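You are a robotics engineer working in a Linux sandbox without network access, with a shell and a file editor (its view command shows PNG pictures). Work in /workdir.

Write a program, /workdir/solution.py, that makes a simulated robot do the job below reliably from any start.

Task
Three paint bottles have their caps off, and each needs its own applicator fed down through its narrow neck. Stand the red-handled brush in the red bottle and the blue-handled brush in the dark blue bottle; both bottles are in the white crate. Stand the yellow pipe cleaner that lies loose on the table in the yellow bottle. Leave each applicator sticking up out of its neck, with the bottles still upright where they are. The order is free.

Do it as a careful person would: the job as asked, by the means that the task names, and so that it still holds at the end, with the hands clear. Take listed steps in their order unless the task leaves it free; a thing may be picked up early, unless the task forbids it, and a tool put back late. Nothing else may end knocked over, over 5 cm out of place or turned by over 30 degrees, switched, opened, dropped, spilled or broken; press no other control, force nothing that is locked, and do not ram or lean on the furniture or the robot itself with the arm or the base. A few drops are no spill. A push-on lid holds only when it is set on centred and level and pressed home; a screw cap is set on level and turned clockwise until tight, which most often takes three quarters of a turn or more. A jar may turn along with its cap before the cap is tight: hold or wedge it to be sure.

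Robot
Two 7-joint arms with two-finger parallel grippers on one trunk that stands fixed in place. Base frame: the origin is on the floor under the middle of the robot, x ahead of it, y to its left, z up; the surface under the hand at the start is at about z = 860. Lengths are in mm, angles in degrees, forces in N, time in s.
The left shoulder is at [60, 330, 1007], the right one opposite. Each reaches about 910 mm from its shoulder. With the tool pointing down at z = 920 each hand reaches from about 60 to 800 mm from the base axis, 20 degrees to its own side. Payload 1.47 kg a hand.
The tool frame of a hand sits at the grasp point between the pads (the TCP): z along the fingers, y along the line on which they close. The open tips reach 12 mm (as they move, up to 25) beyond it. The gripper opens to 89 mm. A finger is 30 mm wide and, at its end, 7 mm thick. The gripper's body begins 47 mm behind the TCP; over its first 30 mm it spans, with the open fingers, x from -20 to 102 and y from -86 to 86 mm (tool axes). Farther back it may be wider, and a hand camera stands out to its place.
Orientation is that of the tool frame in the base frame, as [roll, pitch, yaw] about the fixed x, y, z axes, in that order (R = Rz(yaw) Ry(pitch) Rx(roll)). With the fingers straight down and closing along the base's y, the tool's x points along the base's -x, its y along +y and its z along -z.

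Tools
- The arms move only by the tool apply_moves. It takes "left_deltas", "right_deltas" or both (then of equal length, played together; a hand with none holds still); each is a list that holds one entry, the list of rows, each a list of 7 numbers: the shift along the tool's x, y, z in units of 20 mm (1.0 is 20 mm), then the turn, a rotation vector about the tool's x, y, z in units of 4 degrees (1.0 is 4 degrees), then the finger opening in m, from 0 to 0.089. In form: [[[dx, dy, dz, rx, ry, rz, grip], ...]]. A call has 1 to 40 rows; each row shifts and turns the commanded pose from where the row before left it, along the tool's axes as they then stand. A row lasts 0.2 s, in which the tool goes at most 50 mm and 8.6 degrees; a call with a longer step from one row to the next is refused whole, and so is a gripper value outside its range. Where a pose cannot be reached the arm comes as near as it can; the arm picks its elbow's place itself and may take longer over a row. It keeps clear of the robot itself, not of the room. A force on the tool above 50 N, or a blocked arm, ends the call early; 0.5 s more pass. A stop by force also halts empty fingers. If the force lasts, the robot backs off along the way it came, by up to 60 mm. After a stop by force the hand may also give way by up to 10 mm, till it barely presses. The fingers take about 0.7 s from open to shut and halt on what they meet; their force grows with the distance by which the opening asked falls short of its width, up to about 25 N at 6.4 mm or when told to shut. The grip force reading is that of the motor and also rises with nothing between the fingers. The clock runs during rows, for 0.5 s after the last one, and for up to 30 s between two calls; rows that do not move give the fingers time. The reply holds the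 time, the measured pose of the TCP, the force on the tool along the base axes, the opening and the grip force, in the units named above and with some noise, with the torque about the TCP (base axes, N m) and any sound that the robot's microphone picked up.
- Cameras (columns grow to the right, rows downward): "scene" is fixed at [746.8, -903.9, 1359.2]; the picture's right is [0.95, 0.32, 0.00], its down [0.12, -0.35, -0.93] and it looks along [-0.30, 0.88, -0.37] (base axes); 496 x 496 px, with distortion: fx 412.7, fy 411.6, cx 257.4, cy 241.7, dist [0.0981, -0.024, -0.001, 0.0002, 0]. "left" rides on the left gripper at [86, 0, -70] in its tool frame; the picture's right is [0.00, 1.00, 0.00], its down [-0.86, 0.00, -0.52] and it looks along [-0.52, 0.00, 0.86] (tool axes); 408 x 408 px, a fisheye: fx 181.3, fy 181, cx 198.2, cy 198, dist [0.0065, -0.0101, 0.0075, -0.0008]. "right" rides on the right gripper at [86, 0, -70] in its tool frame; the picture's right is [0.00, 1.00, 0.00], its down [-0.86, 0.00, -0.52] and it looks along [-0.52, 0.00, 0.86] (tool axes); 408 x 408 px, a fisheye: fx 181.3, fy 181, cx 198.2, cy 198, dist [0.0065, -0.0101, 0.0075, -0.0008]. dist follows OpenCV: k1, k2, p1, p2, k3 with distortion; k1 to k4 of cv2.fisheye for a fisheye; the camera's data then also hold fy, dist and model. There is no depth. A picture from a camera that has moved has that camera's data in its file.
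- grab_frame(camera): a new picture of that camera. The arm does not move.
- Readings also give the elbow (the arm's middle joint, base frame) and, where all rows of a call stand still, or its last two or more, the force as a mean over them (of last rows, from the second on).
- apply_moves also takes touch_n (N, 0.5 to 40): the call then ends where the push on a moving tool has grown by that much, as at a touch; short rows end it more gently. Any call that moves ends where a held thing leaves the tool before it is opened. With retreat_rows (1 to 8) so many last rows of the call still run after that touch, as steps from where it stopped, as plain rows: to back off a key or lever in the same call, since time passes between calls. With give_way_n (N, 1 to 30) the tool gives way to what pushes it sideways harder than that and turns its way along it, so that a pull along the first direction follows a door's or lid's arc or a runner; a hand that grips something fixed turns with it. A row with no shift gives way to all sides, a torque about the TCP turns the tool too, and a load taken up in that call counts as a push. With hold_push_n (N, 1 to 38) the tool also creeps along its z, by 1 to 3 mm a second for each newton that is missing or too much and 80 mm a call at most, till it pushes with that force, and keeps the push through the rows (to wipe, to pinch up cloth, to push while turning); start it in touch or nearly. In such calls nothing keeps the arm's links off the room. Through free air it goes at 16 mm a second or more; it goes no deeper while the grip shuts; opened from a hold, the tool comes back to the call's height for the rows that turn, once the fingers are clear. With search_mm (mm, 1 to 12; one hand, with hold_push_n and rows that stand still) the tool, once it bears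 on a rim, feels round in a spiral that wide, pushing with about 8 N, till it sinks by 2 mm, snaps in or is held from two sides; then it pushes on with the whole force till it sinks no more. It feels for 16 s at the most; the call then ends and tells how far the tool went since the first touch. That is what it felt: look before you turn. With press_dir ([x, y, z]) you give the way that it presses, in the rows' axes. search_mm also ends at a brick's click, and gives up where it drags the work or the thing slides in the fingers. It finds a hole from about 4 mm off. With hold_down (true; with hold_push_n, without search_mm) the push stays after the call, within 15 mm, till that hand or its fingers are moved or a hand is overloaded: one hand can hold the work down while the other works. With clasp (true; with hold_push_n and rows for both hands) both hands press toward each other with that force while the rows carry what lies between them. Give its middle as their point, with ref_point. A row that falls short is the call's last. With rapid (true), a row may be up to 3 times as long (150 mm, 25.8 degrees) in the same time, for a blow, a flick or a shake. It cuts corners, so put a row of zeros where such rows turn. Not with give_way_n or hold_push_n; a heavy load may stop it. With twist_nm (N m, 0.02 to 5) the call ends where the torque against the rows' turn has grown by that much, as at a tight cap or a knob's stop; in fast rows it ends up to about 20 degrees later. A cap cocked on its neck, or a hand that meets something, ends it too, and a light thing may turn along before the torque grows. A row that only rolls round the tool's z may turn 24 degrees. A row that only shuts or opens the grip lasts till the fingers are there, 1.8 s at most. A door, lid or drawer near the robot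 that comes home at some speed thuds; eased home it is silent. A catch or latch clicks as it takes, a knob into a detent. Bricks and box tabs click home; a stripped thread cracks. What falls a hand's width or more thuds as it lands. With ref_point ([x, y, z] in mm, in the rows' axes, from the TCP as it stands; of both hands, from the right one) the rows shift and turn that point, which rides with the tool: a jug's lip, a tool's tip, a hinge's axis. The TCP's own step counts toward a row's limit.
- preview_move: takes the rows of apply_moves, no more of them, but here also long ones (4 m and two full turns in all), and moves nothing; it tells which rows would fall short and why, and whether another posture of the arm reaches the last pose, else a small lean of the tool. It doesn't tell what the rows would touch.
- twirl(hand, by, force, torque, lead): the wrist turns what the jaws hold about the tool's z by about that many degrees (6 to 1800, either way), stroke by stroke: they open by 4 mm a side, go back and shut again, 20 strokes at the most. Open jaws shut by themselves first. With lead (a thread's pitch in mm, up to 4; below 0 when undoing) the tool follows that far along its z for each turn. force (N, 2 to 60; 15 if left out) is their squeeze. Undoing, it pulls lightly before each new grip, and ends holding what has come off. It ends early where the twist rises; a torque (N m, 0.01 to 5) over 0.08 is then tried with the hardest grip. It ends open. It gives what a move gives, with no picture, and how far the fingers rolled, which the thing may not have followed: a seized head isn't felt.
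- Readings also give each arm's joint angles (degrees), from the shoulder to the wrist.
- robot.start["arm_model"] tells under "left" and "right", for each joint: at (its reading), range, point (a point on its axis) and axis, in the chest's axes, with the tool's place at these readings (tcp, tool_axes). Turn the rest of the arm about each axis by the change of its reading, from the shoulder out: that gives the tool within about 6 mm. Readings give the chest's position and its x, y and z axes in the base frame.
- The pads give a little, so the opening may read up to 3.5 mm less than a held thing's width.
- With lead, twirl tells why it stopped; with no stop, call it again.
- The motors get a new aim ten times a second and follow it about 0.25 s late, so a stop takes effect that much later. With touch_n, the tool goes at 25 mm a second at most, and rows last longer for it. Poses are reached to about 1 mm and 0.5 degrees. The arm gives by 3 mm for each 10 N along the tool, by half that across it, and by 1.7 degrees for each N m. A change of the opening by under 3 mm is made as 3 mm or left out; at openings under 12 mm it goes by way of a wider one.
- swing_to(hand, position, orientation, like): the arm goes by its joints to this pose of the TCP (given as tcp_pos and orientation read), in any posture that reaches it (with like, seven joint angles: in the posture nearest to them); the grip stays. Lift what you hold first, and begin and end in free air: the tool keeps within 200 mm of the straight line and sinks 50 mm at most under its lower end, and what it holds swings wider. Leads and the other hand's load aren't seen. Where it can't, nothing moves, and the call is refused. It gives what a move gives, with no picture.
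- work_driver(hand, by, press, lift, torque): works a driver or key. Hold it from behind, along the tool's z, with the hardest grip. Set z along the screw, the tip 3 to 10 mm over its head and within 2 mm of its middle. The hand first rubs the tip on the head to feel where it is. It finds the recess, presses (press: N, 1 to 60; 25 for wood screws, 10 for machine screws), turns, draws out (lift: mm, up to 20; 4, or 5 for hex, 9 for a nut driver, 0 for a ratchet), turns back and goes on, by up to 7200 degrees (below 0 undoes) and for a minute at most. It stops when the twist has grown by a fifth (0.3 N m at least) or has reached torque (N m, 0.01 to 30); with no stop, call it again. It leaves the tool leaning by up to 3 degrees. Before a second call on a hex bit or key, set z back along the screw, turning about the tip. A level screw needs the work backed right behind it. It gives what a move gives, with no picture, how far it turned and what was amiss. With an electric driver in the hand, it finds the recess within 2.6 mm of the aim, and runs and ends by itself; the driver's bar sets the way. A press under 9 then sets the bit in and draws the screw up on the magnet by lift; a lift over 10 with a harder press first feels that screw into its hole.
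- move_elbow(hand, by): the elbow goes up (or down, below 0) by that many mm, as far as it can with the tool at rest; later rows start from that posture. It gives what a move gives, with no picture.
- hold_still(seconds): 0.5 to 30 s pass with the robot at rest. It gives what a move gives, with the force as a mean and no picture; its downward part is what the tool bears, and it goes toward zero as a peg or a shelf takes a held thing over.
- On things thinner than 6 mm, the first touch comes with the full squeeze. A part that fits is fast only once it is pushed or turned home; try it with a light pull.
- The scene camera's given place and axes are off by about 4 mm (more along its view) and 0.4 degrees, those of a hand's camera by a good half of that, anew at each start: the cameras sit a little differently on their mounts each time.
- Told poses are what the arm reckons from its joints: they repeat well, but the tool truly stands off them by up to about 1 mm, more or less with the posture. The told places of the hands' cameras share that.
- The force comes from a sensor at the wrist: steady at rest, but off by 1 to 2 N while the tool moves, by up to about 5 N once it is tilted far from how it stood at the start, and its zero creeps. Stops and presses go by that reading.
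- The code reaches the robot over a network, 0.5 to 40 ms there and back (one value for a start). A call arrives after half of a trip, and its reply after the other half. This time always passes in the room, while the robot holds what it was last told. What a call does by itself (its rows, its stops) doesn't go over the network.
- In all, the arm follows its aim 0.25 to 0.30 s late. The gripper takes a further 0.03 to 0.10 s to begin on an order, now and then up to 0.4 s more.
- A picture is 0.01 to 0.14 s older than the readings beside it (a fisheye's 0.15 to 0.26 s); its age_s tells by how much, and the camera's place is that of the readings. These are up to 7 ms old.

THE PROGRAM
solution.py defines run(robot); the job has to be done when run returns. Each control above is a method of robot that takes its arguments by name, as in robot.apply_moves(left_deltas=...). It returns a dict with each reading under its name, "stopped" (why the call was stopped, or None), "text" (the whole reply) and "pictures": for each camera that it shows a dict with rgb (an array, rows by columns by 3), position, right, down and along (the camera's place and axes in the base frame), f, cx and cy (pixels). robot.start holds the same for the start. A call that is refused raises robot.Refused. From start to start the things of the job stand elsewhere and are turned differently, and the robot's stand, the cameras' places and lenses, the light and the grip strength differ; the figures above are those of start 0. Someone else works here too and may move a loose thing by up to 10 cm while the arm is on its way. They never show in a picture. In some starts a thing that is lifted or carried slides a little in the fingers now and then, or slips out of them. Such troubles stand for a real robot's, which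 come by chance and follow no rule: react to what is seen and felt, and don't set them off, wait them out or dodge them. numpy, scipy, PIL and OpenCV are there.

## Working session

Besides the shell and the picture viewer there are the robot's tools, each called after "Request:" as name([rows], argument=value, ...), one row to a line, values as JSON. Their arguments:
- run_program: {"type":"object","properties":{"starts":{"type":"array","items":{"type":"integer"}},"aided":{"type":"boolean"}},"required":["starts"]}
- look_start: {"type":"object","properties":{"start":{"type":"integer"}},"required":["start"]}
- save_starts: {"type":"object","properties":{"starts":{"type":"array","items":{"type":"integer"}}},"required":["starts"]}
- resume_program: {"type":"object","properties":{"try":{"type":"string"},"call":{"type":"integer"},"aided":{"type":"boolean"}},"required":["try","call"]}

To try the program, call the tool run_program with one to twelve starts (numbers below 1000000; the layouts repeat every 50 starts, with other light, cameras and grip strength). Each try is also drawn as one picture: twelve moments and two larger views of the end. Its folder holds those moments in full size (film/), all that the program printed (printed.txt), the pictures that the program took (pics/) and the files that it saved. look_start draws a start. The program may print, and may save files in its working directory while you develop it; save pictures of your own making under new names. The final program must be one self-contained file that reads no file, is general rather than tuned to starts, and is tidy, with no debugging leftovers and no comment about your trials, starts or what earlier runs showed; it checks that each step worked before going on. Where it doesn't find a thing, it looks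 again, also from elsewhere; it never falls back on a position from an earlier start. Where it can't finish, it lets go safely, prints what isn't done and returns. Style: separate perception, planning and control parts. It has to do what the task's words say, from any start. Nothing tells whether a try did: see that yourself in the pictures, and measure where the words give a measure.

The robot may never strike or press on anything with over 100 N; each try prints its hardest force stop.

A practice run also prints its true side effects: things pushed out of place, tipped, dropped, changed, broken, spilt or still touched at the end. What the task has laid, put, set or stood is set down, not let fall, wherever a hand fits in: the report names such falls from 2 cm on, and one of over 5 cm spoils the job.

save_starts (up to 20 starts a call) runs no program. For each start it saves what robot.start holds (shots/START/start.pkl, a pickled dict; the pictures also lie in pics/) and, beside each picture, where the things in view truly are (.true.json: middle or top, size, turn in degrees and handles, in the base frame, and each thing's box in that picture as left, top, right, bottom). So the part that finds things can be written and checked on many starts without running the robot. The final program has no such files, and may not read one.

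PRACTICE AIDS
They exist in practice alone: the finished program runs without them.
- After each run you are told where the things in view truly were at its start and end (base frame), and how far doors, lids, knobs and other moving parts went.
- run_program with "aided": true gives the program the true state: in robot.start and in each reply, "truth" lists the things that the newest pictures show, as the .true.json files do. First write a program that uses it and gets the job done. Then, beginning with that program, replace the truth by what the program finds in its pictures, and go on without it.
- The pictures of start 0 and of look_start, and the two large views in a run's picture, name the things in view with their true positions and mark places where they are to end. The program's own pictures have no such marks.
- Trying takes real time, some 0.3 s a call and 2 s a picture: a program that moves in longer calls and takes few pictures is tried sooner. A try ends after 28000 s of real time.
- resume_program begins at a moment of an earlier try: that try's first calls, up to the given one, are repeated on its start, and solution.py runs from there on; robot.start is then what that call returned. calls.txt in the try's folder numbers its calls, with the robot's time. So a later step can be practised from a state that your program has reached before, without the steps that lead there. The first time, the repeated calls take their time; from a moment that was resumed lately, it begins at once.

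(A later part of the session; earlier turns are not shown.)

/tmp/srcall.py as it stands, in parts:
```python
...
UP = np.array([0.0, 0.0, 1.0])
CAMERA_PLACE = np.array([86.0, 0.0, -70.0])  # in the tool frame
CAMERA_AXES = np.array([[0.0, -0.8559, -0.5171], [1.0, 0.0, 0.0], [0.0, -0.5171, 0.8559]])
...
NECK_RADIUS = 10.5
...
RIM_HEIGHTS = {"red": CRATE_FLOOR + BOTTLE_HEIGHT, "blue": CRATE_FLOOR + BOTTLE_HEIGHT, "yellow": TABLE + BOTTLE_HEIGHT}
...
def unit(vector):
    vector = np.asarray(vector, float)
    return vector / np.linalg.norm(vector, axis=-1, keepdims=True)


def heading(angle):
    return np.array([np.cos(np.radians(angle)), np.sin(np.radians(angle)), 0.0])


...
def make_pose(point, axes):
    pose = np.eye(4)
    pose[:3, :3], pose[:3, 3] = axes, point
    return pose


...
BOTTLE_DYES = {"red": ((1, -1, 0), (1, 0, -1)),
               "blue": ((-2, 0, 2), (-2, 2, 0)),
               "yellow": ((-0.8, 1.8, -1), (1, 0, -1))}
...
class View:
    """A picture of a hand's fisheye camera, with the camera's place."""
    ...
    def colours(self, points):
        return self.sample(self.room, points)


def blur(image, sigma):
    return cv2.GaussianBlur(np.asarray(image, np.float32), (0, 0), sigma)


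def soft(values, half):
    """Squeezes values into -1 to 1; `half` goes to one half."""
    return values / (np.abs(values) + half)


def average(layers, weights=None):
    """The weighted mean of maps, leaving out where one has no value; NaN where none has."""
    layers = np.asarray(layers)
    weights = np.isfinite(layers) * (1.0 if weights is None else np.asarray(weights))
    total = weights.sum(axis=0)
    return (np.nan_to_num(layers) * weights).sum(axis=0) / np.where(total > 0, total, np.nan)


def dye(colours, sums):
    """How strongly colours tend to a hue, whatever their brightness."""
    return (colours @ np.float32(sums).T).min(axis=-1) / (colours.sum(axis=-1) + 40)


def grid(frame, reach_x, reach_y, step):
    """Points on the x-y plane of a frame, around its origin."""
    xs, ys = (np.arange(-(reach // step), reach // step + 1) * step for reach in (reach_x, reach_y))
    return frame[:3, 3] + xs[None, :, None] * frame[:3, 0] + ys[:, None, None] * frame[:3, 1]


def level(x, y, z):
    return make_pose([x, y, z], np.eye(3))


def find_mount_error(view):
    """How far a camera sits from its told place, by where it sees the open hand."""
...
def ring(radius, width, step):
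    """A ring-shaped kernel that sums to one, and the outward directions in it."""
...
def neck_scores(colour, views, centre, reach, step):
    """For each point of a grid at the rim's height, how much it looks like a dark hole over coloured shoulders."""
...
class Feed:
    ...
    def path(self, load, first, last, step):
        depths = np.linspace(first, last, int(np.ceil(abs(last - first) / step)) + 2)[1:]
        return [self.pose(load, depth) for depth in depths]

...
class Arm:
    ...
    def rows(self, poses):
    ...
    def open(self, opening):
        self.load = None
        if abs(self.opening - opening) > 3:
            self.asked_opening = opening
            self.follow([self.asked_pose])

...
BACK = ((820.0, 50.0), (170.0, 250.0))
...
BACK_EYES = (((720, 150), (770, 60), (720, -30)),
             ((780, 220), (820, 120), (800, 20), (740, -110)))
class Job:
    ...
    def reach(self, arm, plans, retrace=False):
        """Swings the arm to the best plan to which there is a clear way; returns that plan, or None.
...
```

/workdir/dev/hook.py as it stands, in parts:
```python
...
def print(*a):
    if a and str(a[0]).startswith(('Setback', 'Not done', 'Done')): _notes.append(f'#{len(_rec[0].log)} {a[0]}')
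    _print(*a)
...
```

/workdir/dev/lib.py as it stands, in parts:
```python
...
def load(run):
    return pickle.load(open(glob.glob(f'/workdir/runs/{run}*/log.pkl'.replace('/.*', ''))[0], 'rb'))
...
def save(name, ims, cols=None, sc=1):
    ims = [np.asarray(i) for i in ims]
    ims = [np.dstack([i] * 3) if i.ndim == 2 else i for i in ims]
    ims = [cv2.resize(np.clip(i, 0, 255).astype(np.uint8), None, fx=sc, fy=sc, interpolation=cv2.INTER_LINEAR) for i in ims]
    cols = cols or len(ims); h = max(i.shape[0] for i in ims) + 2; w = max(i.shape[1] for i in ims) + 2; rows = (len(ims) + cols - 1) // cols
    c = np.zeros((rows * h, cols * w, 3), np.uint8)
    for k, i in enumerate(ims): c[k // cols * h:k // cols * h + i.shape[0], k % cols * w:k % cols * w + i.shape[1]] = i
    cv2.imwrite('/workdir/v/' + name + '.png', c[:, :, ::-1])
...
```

View /workdir/v/m_141.png

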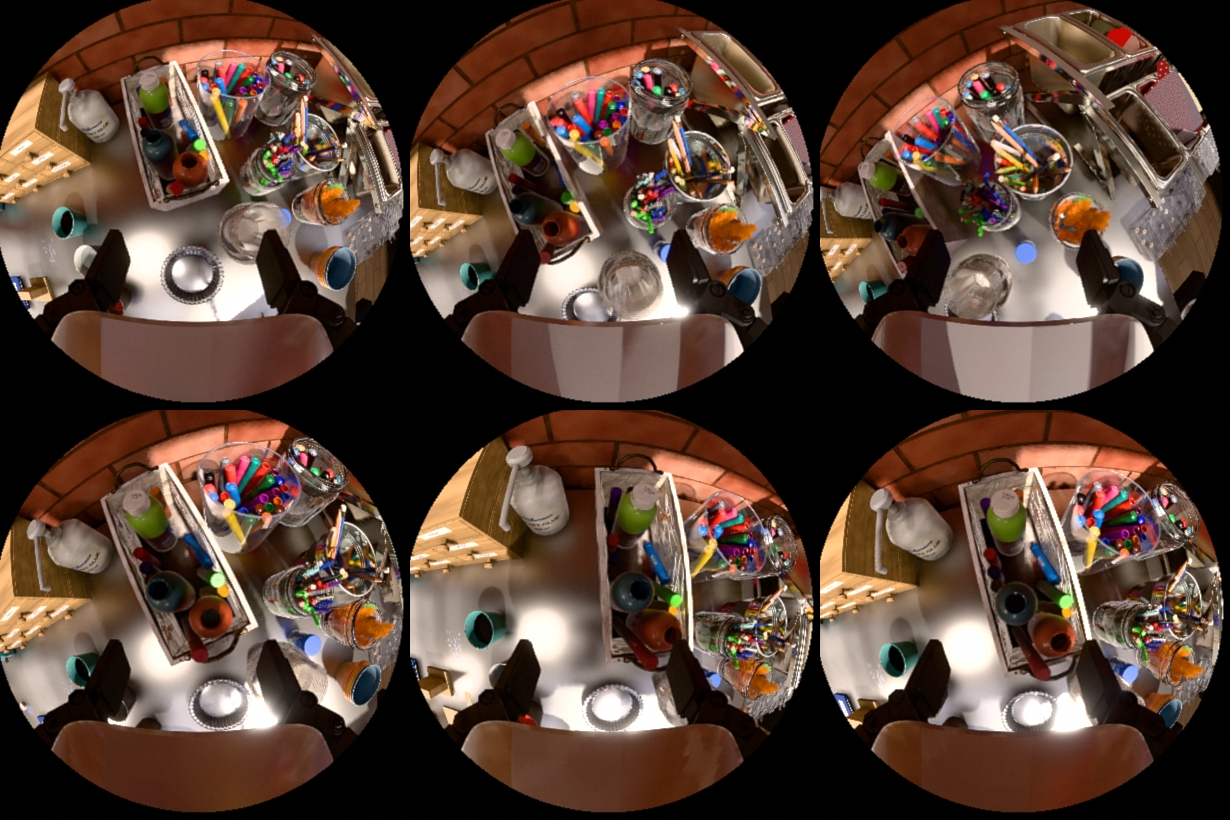

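View /workdir/v/m_143.png

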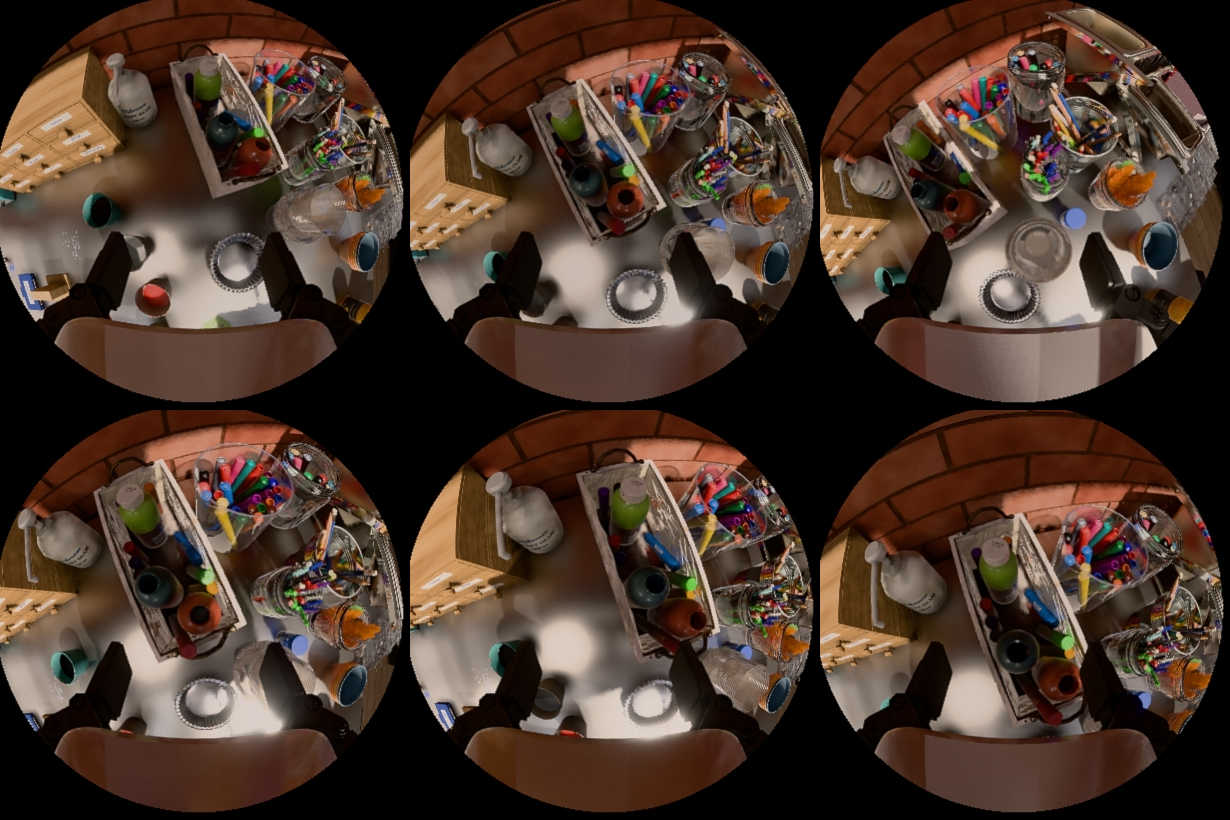

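```bash
cd /workdir; cat dev/necktest.py; cat dev/cratetest2.py; cat dev/ends.py; ls runs | wc -l; du -sh runs; ls runs | cut -c1-3 | uniq -c | tr '\n' ';'
```

```text
import sys, os; sys.path.insert(0,'/workdir/dev')
from lib import *
import srcall as S
runs=[os.path.basename(d) for a in sys.argv[1:] for d in sorted(glob.glob(f'/workdir/runs/{a}*'))]
S.BOTTLE_DYES['yellow']=((-0.8,1.8,-1),(1,0,-1))
for run in runs:
    R=Run(run+'/.')
    for name,n,a,r,who in seen_of(run+'/.'):
        if name!='confirm_neck': continue
        c,views,neck=thaw(R,a); t=neck_truth(R,n,c)
        s=''
        true=0 if c=='yellow' else 7
        for lift in (true,true-3,true-6):
            f,sc=match_neck(c,views,neck,(20,20),[lift],0.5)
            s+=' | %.2f %5.1f %5.1f'%(sc,*(f-t)[:2])
        f,sc=match_neck(c,views[-1:],neck,(20,20),[true],0.5); s+=' | top %.2f %5.1f %5.1f'%(sc,*(f-t)[:2])
        print(f'{c[:3]} {run[:3]}/{run[9:]:2} {len(views)} rough %5.1f %5.1f'%tuple((neck-t)[:2]),s)
import sys, os; sys.path.insert(0,'/workdir/dev')
from lib import *
import srcall as S
S.BOTTLE_DYES['yellow']=((-0.8,1.8,-1),(1,0,-1))
runs=[os.path.basename(d) for a in sys.argv[1:] for d in sorted(glob.glob(f'/workdir/runs/{a}*'))]
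def truth_any(R,c):
    for e in R.log:
        if isinstance(e[2],dict):
            for t in e[2].get('truth',[]):
                if t['name']=='paint '+c: return np.array(t['top'])+142*UP
def parts(colour, views, frame, reach, step):
    points = grid(frame, reach[0] + 36, reach[1] + 36, step)
    rim, outward_x, outward_y = ring(NECK_RADIUS, max(0.7, 0.6 * step), step)
    shoulders, surround = ring(19.5, 2.5, step)[0], ring(34.0, 2.5, step)[0]
    holes, dyes, weights, edges = [], [], [], []
    for view in views:
        seen = view.colours(points)
        slope_y, slope_x = np.nan_to_num(np.gradient(blur(np.log(seen.max(axis=2) + 12), 0.7 / step), step))
        size = np.hypot(slope_x, slope_y) + 0.1
        holes.append(cv2.filter2D(slope_x / size, -1, rim * outward_x) + cv2.filter2D(slope_y / size, -1, rim * outward_y))
        hue = soft(np.nan_to_num(dye(view.colours(points - 24 * UP), S.BOTTLE_DYES[colour])), 0.15).clip(0)
        dyes.append(cv2.filter2D(hue, -1, shoulders) - 0.4 * cv2.filter2D(hue, -1, surround))
        in_sight = cv2.filter2D(np.isfinite(seen[..., 0]).astype(np.float32), -1, shoulders) > 0.85
        weights.append(in_sight * unit(view.eye - points)[..., 2].clip(0) ** 4)
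    trust = np.minimum(np.sum(weights, axis=0) / 0.4, 1)
    e = int(36 // step)
    return [x[e:-e,e:-e] for x in (trust, np.nan_to_num(average(holes, weights)).clip(0), np.nan_to_num(average(dyes, weights)).clip(0), points)]
rows=[]
for run in runs:
    R=Run(run+'/.'); done=set()
    for name,n,a,r,who in seen_of(run+'/.'):
        if name not in ('find_neck','confirm_neck') or (name,a[0]) in done: continue
        a=thaw(R,a); t=truth_any(R,a[0])
        if t is None: t=r
        if t is None: continue
        if name=='confirm_neck' and np.linalg.norm(a[2]-t)>30: continue
        done.add((name,a[0]))
        z=1006 if a[0]=='yellow' else 1013
        tr,h,dy,pts=parts(a[0],a[1],level(*a[2][:2],z),a[3] if name=='find_neck' else (130,130),1.5 if name=='find_neck' else 0.75)
        d=np.linalg.norm(pts[...,:2]-t[:2],axis=2); near=d<14; far=d>30
        out=[]
        for p in (0.5,0.67,0.8):
            m=tr*h**p*dy**(1-p); out+=[m[near].max(),m[far].max()]
        m=tr*np.sqrt(h*dy); k=np.where(near,m,0).argmax(); kf=np.where(far,m,0).argmax()
        rows.append((name,a[0],out+[h.flat[k],dy.flat[k],h.flat[kf],dy.flat[kf]]))
np.set_printoptions(precision=2)
for name in ('find_neck','confirm_neck'):
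    for c in ('blue','red','yellow'):
        x=np.array([r[2] for r in rows if r[:2]==(name,c)])
        print(name,c,len(x)); print('  min',x.min(0)); print('  max',x.max(0)); print('  worst ratio',(x[:,0:6:2]/x[:,1:6:2]).min(0))
import sys,glob
from PIL import Image, ImageDraw
ds=sorted(glob.glob(f'/workdir/runs/{sys.argv[1]}_*'))
W,H=400,400; cols=4
im=Image.new('RGB',(W*cols,H*((len(ds)+cols-1)//cols)))
for i,d in enumerate(ds):
    f=sorted(glob.glob(d+'/film/*.png'))[-1]
    p=Image.open(f).convert('RGB').crop((120,0,520,400))
    ImageDraw.Draw(p).text((4,4),d.split('start')[-1],fill=(255,0,255))
    im.paste(p,(W*(i%cols),H*(i//cols)))
im.save('/workdir/v/ends_%s.png'%sys.argv[1])
154
4.8G	runs
      1 003;      1 004;      1 005;      1 006;      1 007;      1 008;      1 009;      1 010;      1 011;      6 012;     12 013;     12 014;      2 015;     12 016;     10 017;      8 018;     10 019;      1 020;      1 021;      1 022;      8 024;     12 025;      1 026;      3 027;     12 028;     12 029;      5 030;      1 031;      1 032;      1 033;      1 034;      1 035;     12 036;
```

```bash
cd /workdir; cat > dev/neckdata.py <<'E'
"""Collects the crate searches and the close looks at necks from all runs, with the true places."""
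import sys, json, os; sys.path.insert(0, '/workdir/dev')
from lib import *
def true_necks(n):
    T = {}
    for f in glob.glob(f'/workdir/shots/{n % 50}/pics/*.true.json'):
        d = json.load(open(f)); d = d['things'] if isinstance(d, dict) else d
        for t in d: T[t['name']] = t
    if 'paint red' in T: red = np.array(T['paint red']['top']) + 142 * UP
    else: red = np.array(T['scribbled scrap']['centre']) + [326, -122, 153]
    return {'red': red, 'blue': red + [48, 37, 0], 'yellow': np.array(T['paint yellow']['top']) + 142 * UP if 'paint yellow' in T else None}
def picture(f):
    p = json.load(open(f[:-4] + '.json')); p['rgb'] = cv2.imread(f)[:, :, ::-1].copy()
    axes = np.column_stack([p['right'], p['down'], p['along']]) @ CAMERA_AXES.T
    return p, make_pose(np.array(p['position']) - axes @ CAMERA_PLACE, axes)
def mk(f, err, opening=89.0):
    p, tool = picture(f); return View(p, tool, opening, err)
if __name__ == '__main__':
    old = pickle.load(open('/tmp/neckdata.pkl', 'rb')) if os.path.exists('/tmp/neckdata.pkl') else {}
    for d in sorted(glob.glob('/workdir/runs/*')):
        name = os.path.basename(d); n = int(name.split('start')[1])
        if int(name[:3]) < 13 or name in old: continue
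        necks = true_necks(n)
        fs = [f for f in sorted(glob.glob(d + '/pics/*_left.png')) if not f.endswith('000_left.png')]
        if not fs: continue
        js = [json.load(open(f[:-4] + '.json')) for f in fs]; eyes = np.array([j['position'] for j in js])
        err = find_mount_error(mk(fs[0], np.zeros(3)))
        rec = {'necks': necks, 'err': err, 'search': [], 'close': {}}
        for f, e in zip(fs, eyes):
            if abs(e[2] - 1230) < 3 and any(np.hypot(e[0] - x, e[1] - y) < 3 for x, y in BACK_EYES[0]) and len(rec['search']) < 3: rec['search'].append(f)
        for c, t in necks.items():
            if t is None: continue
            h = np.linalg.norm(eyes[:, :2] - t[:2], axis=1); z = eyes[:, 2] - t[2]
            ok = ((abs(z - 180) < 8) | (abs(z - 220) < 8)) & np.array([f not in rec['search'] for f in fs])
            best = None
            for i in range(len(fs) - 2):
                if ok[i:i + 3].all() and 35 < h[i] < 105 and 35 < h[i + 1] < 105 and h[i + 2] < 58 and np.linalg.norm(eyes[i, :2] - eyes[i + 1, :2]) > 85:
                    if best is None or h[i + 2] < best[0] - 8: best = h[i + 2], fs[i:i + 3]
            if best: rec['close'][c] = best[1]
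        old[name] = rec; print(name, len(rec['search']), list(rec['close']), err, flush=True)
    pickle.dump(old, open('/tmp/neckdata.pkl', 'wb'))
E
time python3 dev/neckdata.py > /tmp/nd.txt 2>&1; wc -l /tmp/nd.txt; grep -vc "3 \['red', 'blue', 'yellow'\]" /tmp/nd.txt; grep -v "3 \['red', 'blue', 'yellow'\]" /tmp/nd.txt | head -50; tail -3 /tmp/nd.txt
```

```text
136 /tmp/nd.txt
39
013_start14 2 ['red', 'blue', 'yellow'] [0.9 3.  2.1]
013_start15 2 ['red', 'blue', 'yellow'] [-1.   2.2  0.6]
013_start16 2 ['red', 'blue', 'yellow'] [0.6 1.1 0.8]
013_start17 2 ['red', 'blue', 'yellow'] [ 1.1  0.3 -0.9]
013_start7 2 ['red', 'blue', 'yellow'] [ 1.9  0.7 -4.9]
014_start10 0 [] [ 1.2 -0.9 -2. ]
014_start16 0 [] [0.6 1.1 0.9]
014_start19 0 [] [ 0.   3.  -1.8]
014_start20 0 [] [-0.2  0.5  1.1]
014_start21 0 [] [0.  0.3 1.2]
014_start22 0 [] [-0.1 -0.1 -0.1]
014_start23 0 [] [-0.7 -1.9  1. ]
014_start24 0 [] [ 2.7 -0.1 -3.9]
014_start25 0 [] [ 0.1 -0.2  3.8]
014_start26 0 [] [-1.   1.3 -0.3]
014_start27 0 [] [ 1.1  0.  -1.8]
014_start36 0 [] [ 0.6 -1.6  0. ]
015_start16 2 ['red', 'blue', 'yellow'] [0.6 1.1 0.9]
016_start22 2 ['red', 'blue', 'yellow'] [-0.1 -0.2 -0.1]
016_start25 2 ['red', 'blue', 'yellow'] [ 0.1 -0.2  3.8]
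016_start26 2 ['red', 'blue', 'yellow'] [-1.   1.3 -0.3]
016_start29 2 ['red', 'blue', 'yellow'] [0.8 1.1 2.7]
017_start33 2 ['red', 'blue', 'yellow'] [ 0.6 -1.2 -0.3]
018_start50 2 ['red', 'blue', 'yellow'] [ 0.9  3.  -3.6]
018_start52 2 ['red', 'blue', 'yellow'] [-5.1 -2.6  5.6]
018_start57 2 ['red', 'blue', 'yellow'] [-2.8 -2.1  3.6]
018_start66 2 ['red', 'blue', 'yellow'] [-1.  -1.   2.7]
019_start46 2 ['red', 'blue', 'yellow'] [-0.3  1.1 -0.3]
021_start45 0 [] [ 0.3  1.  -3.1]
028_start119 2 ['red', 'blue', 'yellow'] [0.1 3.3 0.9]
028_start122 2 ['red', 'blue', 'yellow'] [-2.1 -0.7  0.2]
029_start129 2 ['red', 'blue', 'yellow'] [ 2.7 -0.7 -1.8]
030_start1 0 [] [-1.1 -1.4 -3. ]
030_start27 0 [] [ 1.1  0.  -1.8]
030_start32 0 [] [ 1.1  0.2 -2.7]
030_start38 0 [] [-0.3 -2.1  4.3]
034_start38 3 ['red', 'blue'] [-0.3 -2.1  4.3]
035_start1 3 ['blue', 'yellow'] [-1.1 -1.4 -3. ]
036_start146 2 ['red', 'blue', 'yellow'] [-2.  -0.9 -1.5]
036_start145 3 ['red', 'blue', 'yellow'] [0.1 0.7 1.1]
036_start146 2 ['red', 'blue', 'yellow'] [-2.  -0.9 -1.5]
036_start147 3 ['red', 'blue', 'yellow'] [-0.2 -0.2  0.3]
real	0m20.883s
user	0m15.884s
sys	0m1.775s
```

```bash
cd /workdir; cat > /tmp/n1.py <<'E'
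import sys; sys.path.insert(0,'/workdir/dev')
from neckdata import *
D=pickle.load(open('/tmp/neckdata.pkl','rb'))
seen=set(); rows=[]; ims=[]
for name,rec in D.items():
    n=int(name.split('start')[1])
    if n in seen or 'blue' not in rec['close']: continue
    seen.add(n); t=rec['necks']['blue']; vs=[mk(f,rec['err']) for f in rec['close']['blue']]
    s,p=neck_scores('blue',vs,t,(22,22),0.5); k=s.argmax(); best=p.reshape(-1,3)[k]
    ringp=np.array([[best-24*UP+r*heading(a) for a in range(0,360,10)] for r in (17,19.5,22)])
    sh=np.nanmedian(np.concatenate([v.colours(ringp).reshape(-1,3) for v in vs]),axis=0)
    loc=np.concatenate([v.colours(grid(level(*t[:2],950),70,70,2)).reshape(-1,3) for v in vs]); loc=loc[np.isfinite(loc[:,0])]
    m=loc.min(1); wh=np.median(loc[(m>np.percentile(m,70))&(loc.max(1)<235)],axis=0)
    al=np.concatenate([v.room.reshape(-1,3) for v in vs]); al=al[np.isfinite(al[:,0])]
    rows.append((s.max(),n,(best-t)[:2],sh,wh,al.mean(0)))
    im=np.nan_to_num(vs[2].colours(grid(level(*t),60,60,0.8))).astype(np.uint8); im=np.ascontiguousarray(im); cv2.putText(im,f'{n} {s.max():.2f}',(2,12),0,0.45,(255,255,0)); ims.append((s.max(),im))
rows.sort(key=lambda r:r[0])
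for r in rows[:22]+rows[-6:]: print('%.2f'%r[0],*r[1:])
print(len(rows))
ims.sort(key=lambda x:x[0]); save('blue_all',[i for _,i in ims[:32]+ims[-8:]],cols=8)
E
python3 /tmp/n1.py
```

```text
0.22 143 [-0.5  0.5] [22.2 24.3 19.4] [109.5  92.6  83.8] [96.8 72.9 58.3]
0.24 106 [1.  1.5] [26.6 30.1 27.5] [114.7 101.1  91.1] [107.4  85.   68.8]
0.24 141 [1.5 2. ] [28.7 27.5 26.6] [128.8 107.7  97.8] [122.8  96.4  80.3]
0.28 28 [2.  3.5] [28.7 33.7 34.2] [121.5 106.6 101.2] [100.5  77.5  64.7]
0.29 23 [-0.5  1. ] [33.6 36.7 37.2] [131.7 118.3 114.9] [124.  101.1  88.8]
0.29 109 [0.5 1.5] [33.  38.6 41. ] [135.5 120.7 118.8] [125.6 100.1  89.6]
0.30 147 [0.5 2.5] [26.  29.9 29.1] [124.7 109.7 103.2] [106.2  82.9  68.4]
0.30 34 [0.5 2. ] [19.6 23.8 23.1] [107.8  92.3  84.7] [94.2 72.3 59.7]
0.30 138 [ 1.  -1.5] [38.2 44.3 43.5] [152.1 134.3 130.3] [131.7  98.6  83.1]
0.31 49 [1.  0.5] [20.9 25.5 23.1] [105.   93.4  87.8] [107.7  86.9  71.2]
0.31 113 [0.  3.5] [31.6 37.1 38.9] [130.8 116.4 114.1] [121.7  95.8  82.2]
0.31 120 [-1.  -0.5] [23.2 24.9 22.7] [114.3 100.2  94.7] [105.4  76.6  60. ]
0.31 22 [1.5 5.5] [19.8 24.7 23.2] [107.3  94.5  88.1] [92.  71.3 59.9]
0.31 122 [1.  0.5] [20.2 22.8 23.9] [103.   89.3  83.9] [97.3 75.6 63.9]
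0.31 56 [0. 2.] [24.9 30.6 27.3] [115.8 105.6  98.2] [111.3  90.6  74. ]
0.31 33 [1.  0.5] [36.4 41.1 41. ] [151.9 131.8 124.1] [132.8 103.5  87.2]
0.32 14 [-0.5  2.5] [20.7 23.4 21.4] [106.6  92.   84.1] [100.3  80.2  67.4]
0.32 50 [1.  1.5] [25.  27.7 27.7] [119.2 106.1 102.1] [103.6  76.3  62.3]
0.32 29 [-0.5 -1. ] [21.4 24.  22.6] [110.   96.6  90.4] [106.1  84.5  71.5]
0.33 18 [-0.5  1. ] [20.5 25.5 26.2] [112.4  95.2  88.3] [98.9 76.2 63.4]
0.33 17 [2.  2.5] [25.3 29.1 28.8] [120.7 102.9  94.9] [112.   86.4  72.4]
0.33 7 [0.  1.5] [25.2 28.  27.4] [116.9 103.8  99.2] [108.3  85.7  73.8]
0.47 119 [-0.5  3. ] [13.4 21.4 26.1] [95.2 87.7 86.2] [80.2 63.5 54.4]
0.47 40 [0.5 1. ] [20.3 30.5 35.8] [110.5 104.7 104.6] [99.1 80.6 68.3]
0.47 135 [0.5 0. ] [15.9 26.6 31.2] [94.2 89.7 89.6] [76.1 56.6 45.7]
0.48 32 [0. 1.] [17.7 28.7 31.3] [99.8 94.6 91.9] [85.8 64.6 52. ]
0.48 86 [0. 1.] [18.2 28.8 35.5] [111.7 105.1 106.3] [105.   85.   72.5]
0.48 3 [0.5 2. ] [19.1 29.9 32.6] [110.5 104.  100.7] [96.  79.2 66.8]
109
```

View /workdir/v/blue_all.png

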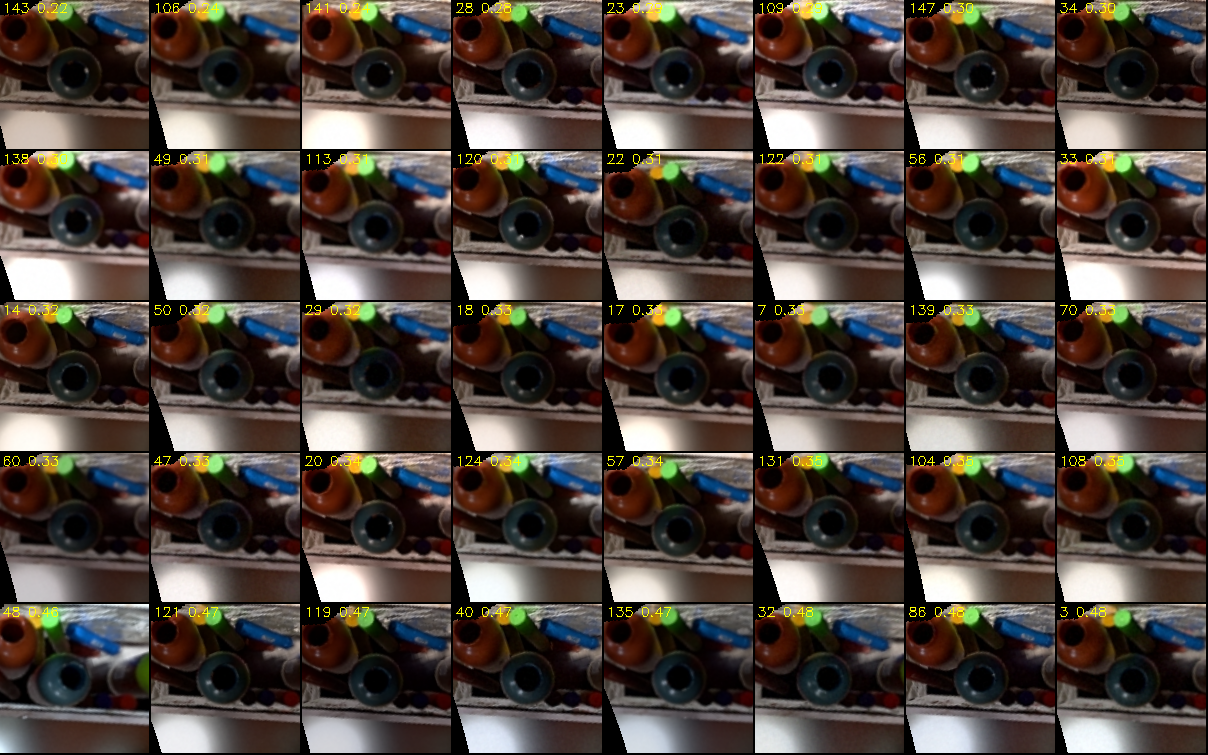

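```bash
cd /workdir; cat > dev/neckeval.py <<'E'
import sys; sys.path.insert(0,'/workdir/dev')
from neckdata import *
import srcall as S
D=pickle.load(open('/tmp/neckdata.pkl','rb'))
def px(v):
    a=v.room.reshape(-1,3); return a[np.isfinite(a[:,0])]
def g_none(v): return np.ones(3)
def g_mean(v): m=px(v).mean(0); return m.mean()/m
def g_white(v):
    a=px(v); a=a[a.max(1)<240]; m=a.min(1); m=a[m>np.percentile(m,75)].mean(0); return m.mean()/m
def g_mix(v): return np.sqrt(g_mean(v)*g_white(v))
GS={'none':g_none,'mean':g_mean,'white':g_white,'mix':g_mix}
def parts(colour, views, centre, reach, step):
    points = grid(level(*centre[:2], RIM_HEIGHTS[colour]), reach[0] + 36, reach[1] + 36, step)
    rim, outward_x, outward_y = ring(NECK_RADIUS, max(0.7, 0.6 * step), step)
    shoulders, surround = ring(19.5, 2.5, step)[0], ring(34.0, 2.5, step)[0]
    holes, dyes, weights = [], {k:[] for k in GS}, []
    for view in views:
        seen = view.colours(points)
        slope_y, slope_x = np.nan_to_num(np.gradient(blur(np.log(seen.max(axis=2) + 12), 0.7 / step), step))
        size = np.hypot(slope_x, slope_y) + 0.1
        holes.append(cv2.filter2D(slope_x / size, -1, rim * outward_x) + cv2.filter2D(slope_y / size, -1, rim * outward_y))
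        low=view.colours(points - 24 * UP)
        for k,g in GS.items():
            hue = soft(np.nan_to_num(dye(low*np.float32(g(view)), S.BOTTLE_DYES[colour])), 0.15).clip(0)
            dyes[k].append(cv2.filter2D(hue, -1, shoulders) - 0.4 * cv2.filter2D(hue, -1, surround))
        in_sight = cv2.filter2D(np.isfinite(seen[..., 0]).astype(np.float32), -1, shoulders) > 0.85
        weights.append(in_sight * unit(view.eye - points)[..., 2].clip(0) ** 4)
    trust = np.minimum(np.sum(weights, axis=0) / 0.4, 1)
    e = int(36 // step); c=lambda x:x[e:-e,e:-e]
    return c(trust), c(np.nan_to_num(average(holes, weights)).clip(0)), {k:c(np.nan_to_num(average(d, weights)).clip(0)) for k,d in dyes.items()}, c(points)
if __name__=='__main__':
    seen=set(); rows=[]
    for name,rec in D.items():
        n=int(name.split('start')[1])
        if n in seen or len(rec['close'])<3: continue
        seen.add(n)
        for c in ('blue','red','yellow'):
            t=rec['necks'][c]
            for stage in ('search','close'):
                if stage=='search' and c=='yellow': continue
                vs=[mk(f,rec['err']) for f in (rec['search'] if stage=='search' else rec['close'][c])]
                tr,h,dy,p=parts(c,vs,BACK[0],BACK[1],1.5) if stage=='search' else parts(c,vs,t,(130,130),1.0)
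                d=np.linalg.norm(p[...,:2]-t[:2],axis=2); near=d<14; far=d>30
                for k in GS:
                    for pw in (0.5,0.67):
                        m=tr*h**pw*dy[k]**(1-pw); b=np.where(near,m,0).argmax(); f=np.where(far,m,0).argmax()
                        rows.append((c,stage,k,pw,n,m.flat[b],m.flat[f],*(p.reshape(-1,3)[b]-t)[:2],*(p.reshape(-1,3)[f]-t)[:2],h.flat[b],dy[k].flat[b],h.flat[f],dy[k].flat[f]))
    pickle.dump(rows,open('/tmp/neckrows.pkl','wb'))
    np.set_printoptions(precision=2)
    for key in dict.fromkeys(r[:4] for r in rows):
        x=np.array([r[4:] for r in rows if r[:4]==key]); ra=x[:,1]/x[:,2]
        print(*key,len(x),'true min/p5/med %.2f %.2f %.2f'%(x[:,1].min(),np.percentile(x[:,1],5),np.median(x[:,1])),'false med/p95/max %.2f %.2f %.2f'%(np.median(x[:,2]),np.percentile(x[:,2],95),x[:,2].max()),'ratio min %.2f (%d) n<1: %d'%(ra.min(),x[ra.argmin(),0],(ra<1).sum()),'err rms %.2f max %.1f'%(np.sqrt((x[:,3:5]**2).sum(1).mean()),np.hypot(*x[:,3:5].T).max()))
E
time python3 dev/neckeval.py
```

```text
blue search none 0.5 108 true min/p5/med 0.25 0.35 0.41 false med/p95/max 0.29 0.34 0.36 ratio min 1.03 (143) n<1: 0 err rms 2.28 max 4.6
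blue search none 0.67 108 true min/p5/med 0.30 0.38 0.43 false med/p95/max 0.29 0.33 0.35 ratio min 1.10 (24) n<1: 0 err rms 2.43 max 5.4
blue search mean 0.5 108 true min/p5/med 0.37 0.42 0.46 false med/p95/max 0.32 0.35 0.36 ratio min 1.13 (24) n<1: 0 err rms 2.35 max 4.6
blue search mean 0.67 108 true min/p5/med 0.35 0.42 0.47 false med/p95/max 0.34 0.38 0.39 ratio min 1.08 (114) n<1: 0 err rms 2.45 max 5.4
blue search white 0.5 108 true min/p5/med 0.33 0.39 0.44 false med/p95/max 0.30 0.34 0.36 ratio min 1.09 (24) n<1: 0 err rms 2.28 max 4.6
blue search white 0.67 108 true min/p5/med 0.35 0.41 0.46 false med/p95/max 0.30 0.34 0.36 ratio min 1.10 (114) n<1: 0 err rms 2.42 max 5.4
blue search mix 0.5 108 true min/p5/med 0.36 0.41 0.45 false med/p95/max 0.30 0.34 0.36 ratio min 1.11 (24) n<1: 0 err rms 2.31 max 4.6
blue search mix 0.67 108 true min/p5/med 0.35 0.42 0.46 false med/p95/max 0.32 0.36 0.37 ratio min 1.09 (114) n<1: 0 err rms 2.45 max 5.4
blue close none 0.5 108 true min/p5/med 0.22 0.29 0.38 false med/p95/max 0.18 0.24 0.26 ratio min 1.16 (106) n<1: 0 err rms 2.01 max 6.1
blue close none 0.67 108 true min/p5/med 0.30 0.35 0.42 false med/p95/max 0.20 0.26 0.28 ratio min 1.23 (106) n<1: 0 err rms 1.94 max 5.1
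blue close mean 0.5 108 true min/p5/med 0.37 0.39 0.46 false med/p95/max 0.28 0.31 0.33 ratio min 1.24 (28) n<1: 0 err rms 1.96 max 5.1
blue close mean 0.67 108 true min/p5/med 0.38 0.41 0.48 false med/p95/max 0.29 0.34 0.36 ratio min 1.21 (13) n<1: 0 err rms 1.94 max 5.1
blue close white 0.5 108 true min/p5/med 0.32 0.35 0.43 false med/p95/max 0.20 0.26 0.27 ratio min 1.27 (23) n<1: 0 err rms 1.95 max 5.1
blue close white 0.67 108 true min/p5/med 0.35 0.39 0.46 false med/p95/max 0.24 0.29 0.32 ratio min 1.30 (18) n<1: 0 err rms 1.93 max 5.1
blue close mix 0.5 108 true min/p5/med 0.35 0.38 0.44 false med/p95/max 0.25 0.29 0.30 ratio min 1.29 (23) n<1: 0 err rms 1.96 max 5.1
blue close mix 0.67 108 true min/p5/med 0.37 0.40 0.47 false med/p95/max 0.27 0.32 0.34 ratio min 1.25 (18) n<1: 0 err rms 1.93 max 5.1
red search none 0.5 108 true min/p5/med 0.42 0.46 0.52 false med/p95/max 0.32 0.36 0.42 ratio min 1.15 (55) n<1: 0 err rms 1.82 max 3.6
red search none 0.67 108 true min/p5/med 0.40 0.44 0.51 false med/p95/max 0.31 0.38 0.42 ratio min 1.12 (55) n<1: 0 err rms 1.84 max 3.6
red search mean 0.5 108 true min/p5/med 0.41 0.45 0.51 false med/p95/max 0.28 0.32 0.35 ratio min 1.38 (141) n<1: 0 err rms 1.79 max 3.6
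red search mean 0.67 108 true min/p5/med 0.39 0.43 0.51 false med/p95/max 0.28 0.34 0.37 ratio min 1.28 (44) n<1: 0 err rms 1.80 max 3.6
red search white 0.5 108 true min/p5/med 0.42 0.46 0.52 false med/p95/max 0.30 0.35 0.39 ratio min 1.25 (55) n<1: 0 err rms 1.78 max 3.6
red search white 0.67 108 true min/p5/med 0.40 0.44 0.51 false med/p95/max 0.30 0.36 0.40 ratio min 1.18 (55) n<1: 0 err rms 1.83 max 3.6
red search mix 0.5 108 true min/p5/med 0.42 0.46 0.51 false med/p95/max 0.29 0.33 0.37 ratio min 1.33 (55) n<1: 0 err rms 1.78 max 3.6
red search mix 0.67 108 true min/p5/med 0.39 0.44 0.51 false med/p95/max 0.29 0.35 0.38 ratio min 1.23 (55) n<1: 0 err rms 1.83 max 3.6
red close none 0.5 108 true min/p5/med 0.48 0.53 0.56 false med/p95/max 0.28 0.30 0.32 ratio min 1.62 (143) n<1: 0 err rms 1.52 max 3.6
red close none 0.67 108 true min/p5/med 0.47 0.53 0.57 false med/p95/max 0.27 0.30 0.31 ratio min 1.70 (143) n<1: 0 err rms 1.48 max 3.6
red close mean 0.5 108 true min/p5/med 0.47 0.52 0.55 false med/p95/max 0.26 0.27 0.29 ratio min 1.83 (143) n<1: 0 err rms 1.54 max 3.6
red close mean 0.67 108 true min/p5/med 0.47 0.53 0.57 false med/p95/max 0.26 0.28 0.30 ratio min 1.84 (71) n<1: 0 err rms 1.51 max 3.6
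red close white 0.5 108 true min/p5/med 0.48 0.53 0.56 false med/p95/max 0.27 0.29 0.31 ratio min 1.70 (143) n<1: 0 err rms 1.53 max 3.6
red close white 0.67 108 true min/p5/med 0.47 0.53 0.57 false med/p95/max 0.27 0.29 0.31 ratio min 1.76 (143) n<1: 0 err rms 1.50 max 3.6
red close mix 0.5 108 true min/p5/med 0.48 0.52 0.56 false med/p95/max 0.26 0.28 0.30 ratio min 1.76 (143) n<1: 0 err rms 1.54 max 3.6
red close mix 0.67 108 true min/p5/med 0.47 0.53 0.57 false med/p95/max 0.26 0.28 0.30 ratio min 1.80 (143) n<1: 0 err rms 1.51 max 3.6
yellow close none 0.5 108 true min/p5/med 0.31 0.35 0.44 false med/p95/max 0.12 0.17 0.20 ratio min 2.30 (124) n<1: 0 err rms 1.46 max 2.8
yellow close none 0.67 108 true min/p5/med 0.31 0.38 0.47 false med/p95/max 0.13 0.19 0.21 ratio min 2.03 (124) n<1: 0 err rms 1.47 max 3.0
yellow close mean 0.5 108 true min/p5/med 0.34 0.37 0.47 false med/p95/max 0.13 0.17 0.20 ratio min 2.09 (19) n<1: 0 err rms 1.47 max 2.8
yellow close mean 0.67 108 true min/p5/med 0.33 0.39 0.49 false med/p95/max 0.13 0.17 0.22 ratio min 2.00 (124) n<1: 0 err rms 1.46 max 2.8
yellow close white 0.5 108 true min/p5/med 0.33 0.37 0.45 false med/p95/max 0.12 0.16 0.19 ratio min 2.29 (19) n<1: 0 err rms 1.47 max 2.8
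yellow close white 0.67 108 true min/p5/med 0.32 0.39 0.47 false med/p95/max 0.14 0.18 0.21 ratio min 2.03 (124) n<1: 0 err rms 1.47 max 3.0
yellow close mix 0.5 108 true min/p5/med 0.34 0.38 0.46 false med/p95/max 0.12 0.16 0.19 ratio min 2.19 (19) n<1: 0 err rms 1.48 max 2.8
yellow close mix 0.67 108 true min/p5/med 0.33 0.40 0.48 false med/p95/max 0.13 0.17 0.22 ratio min 2.02 (124) n<1: 0 err rms 1.46 max 2.8
real	4m28.767s
user	4m19.073s
sys	0m5.741s
```

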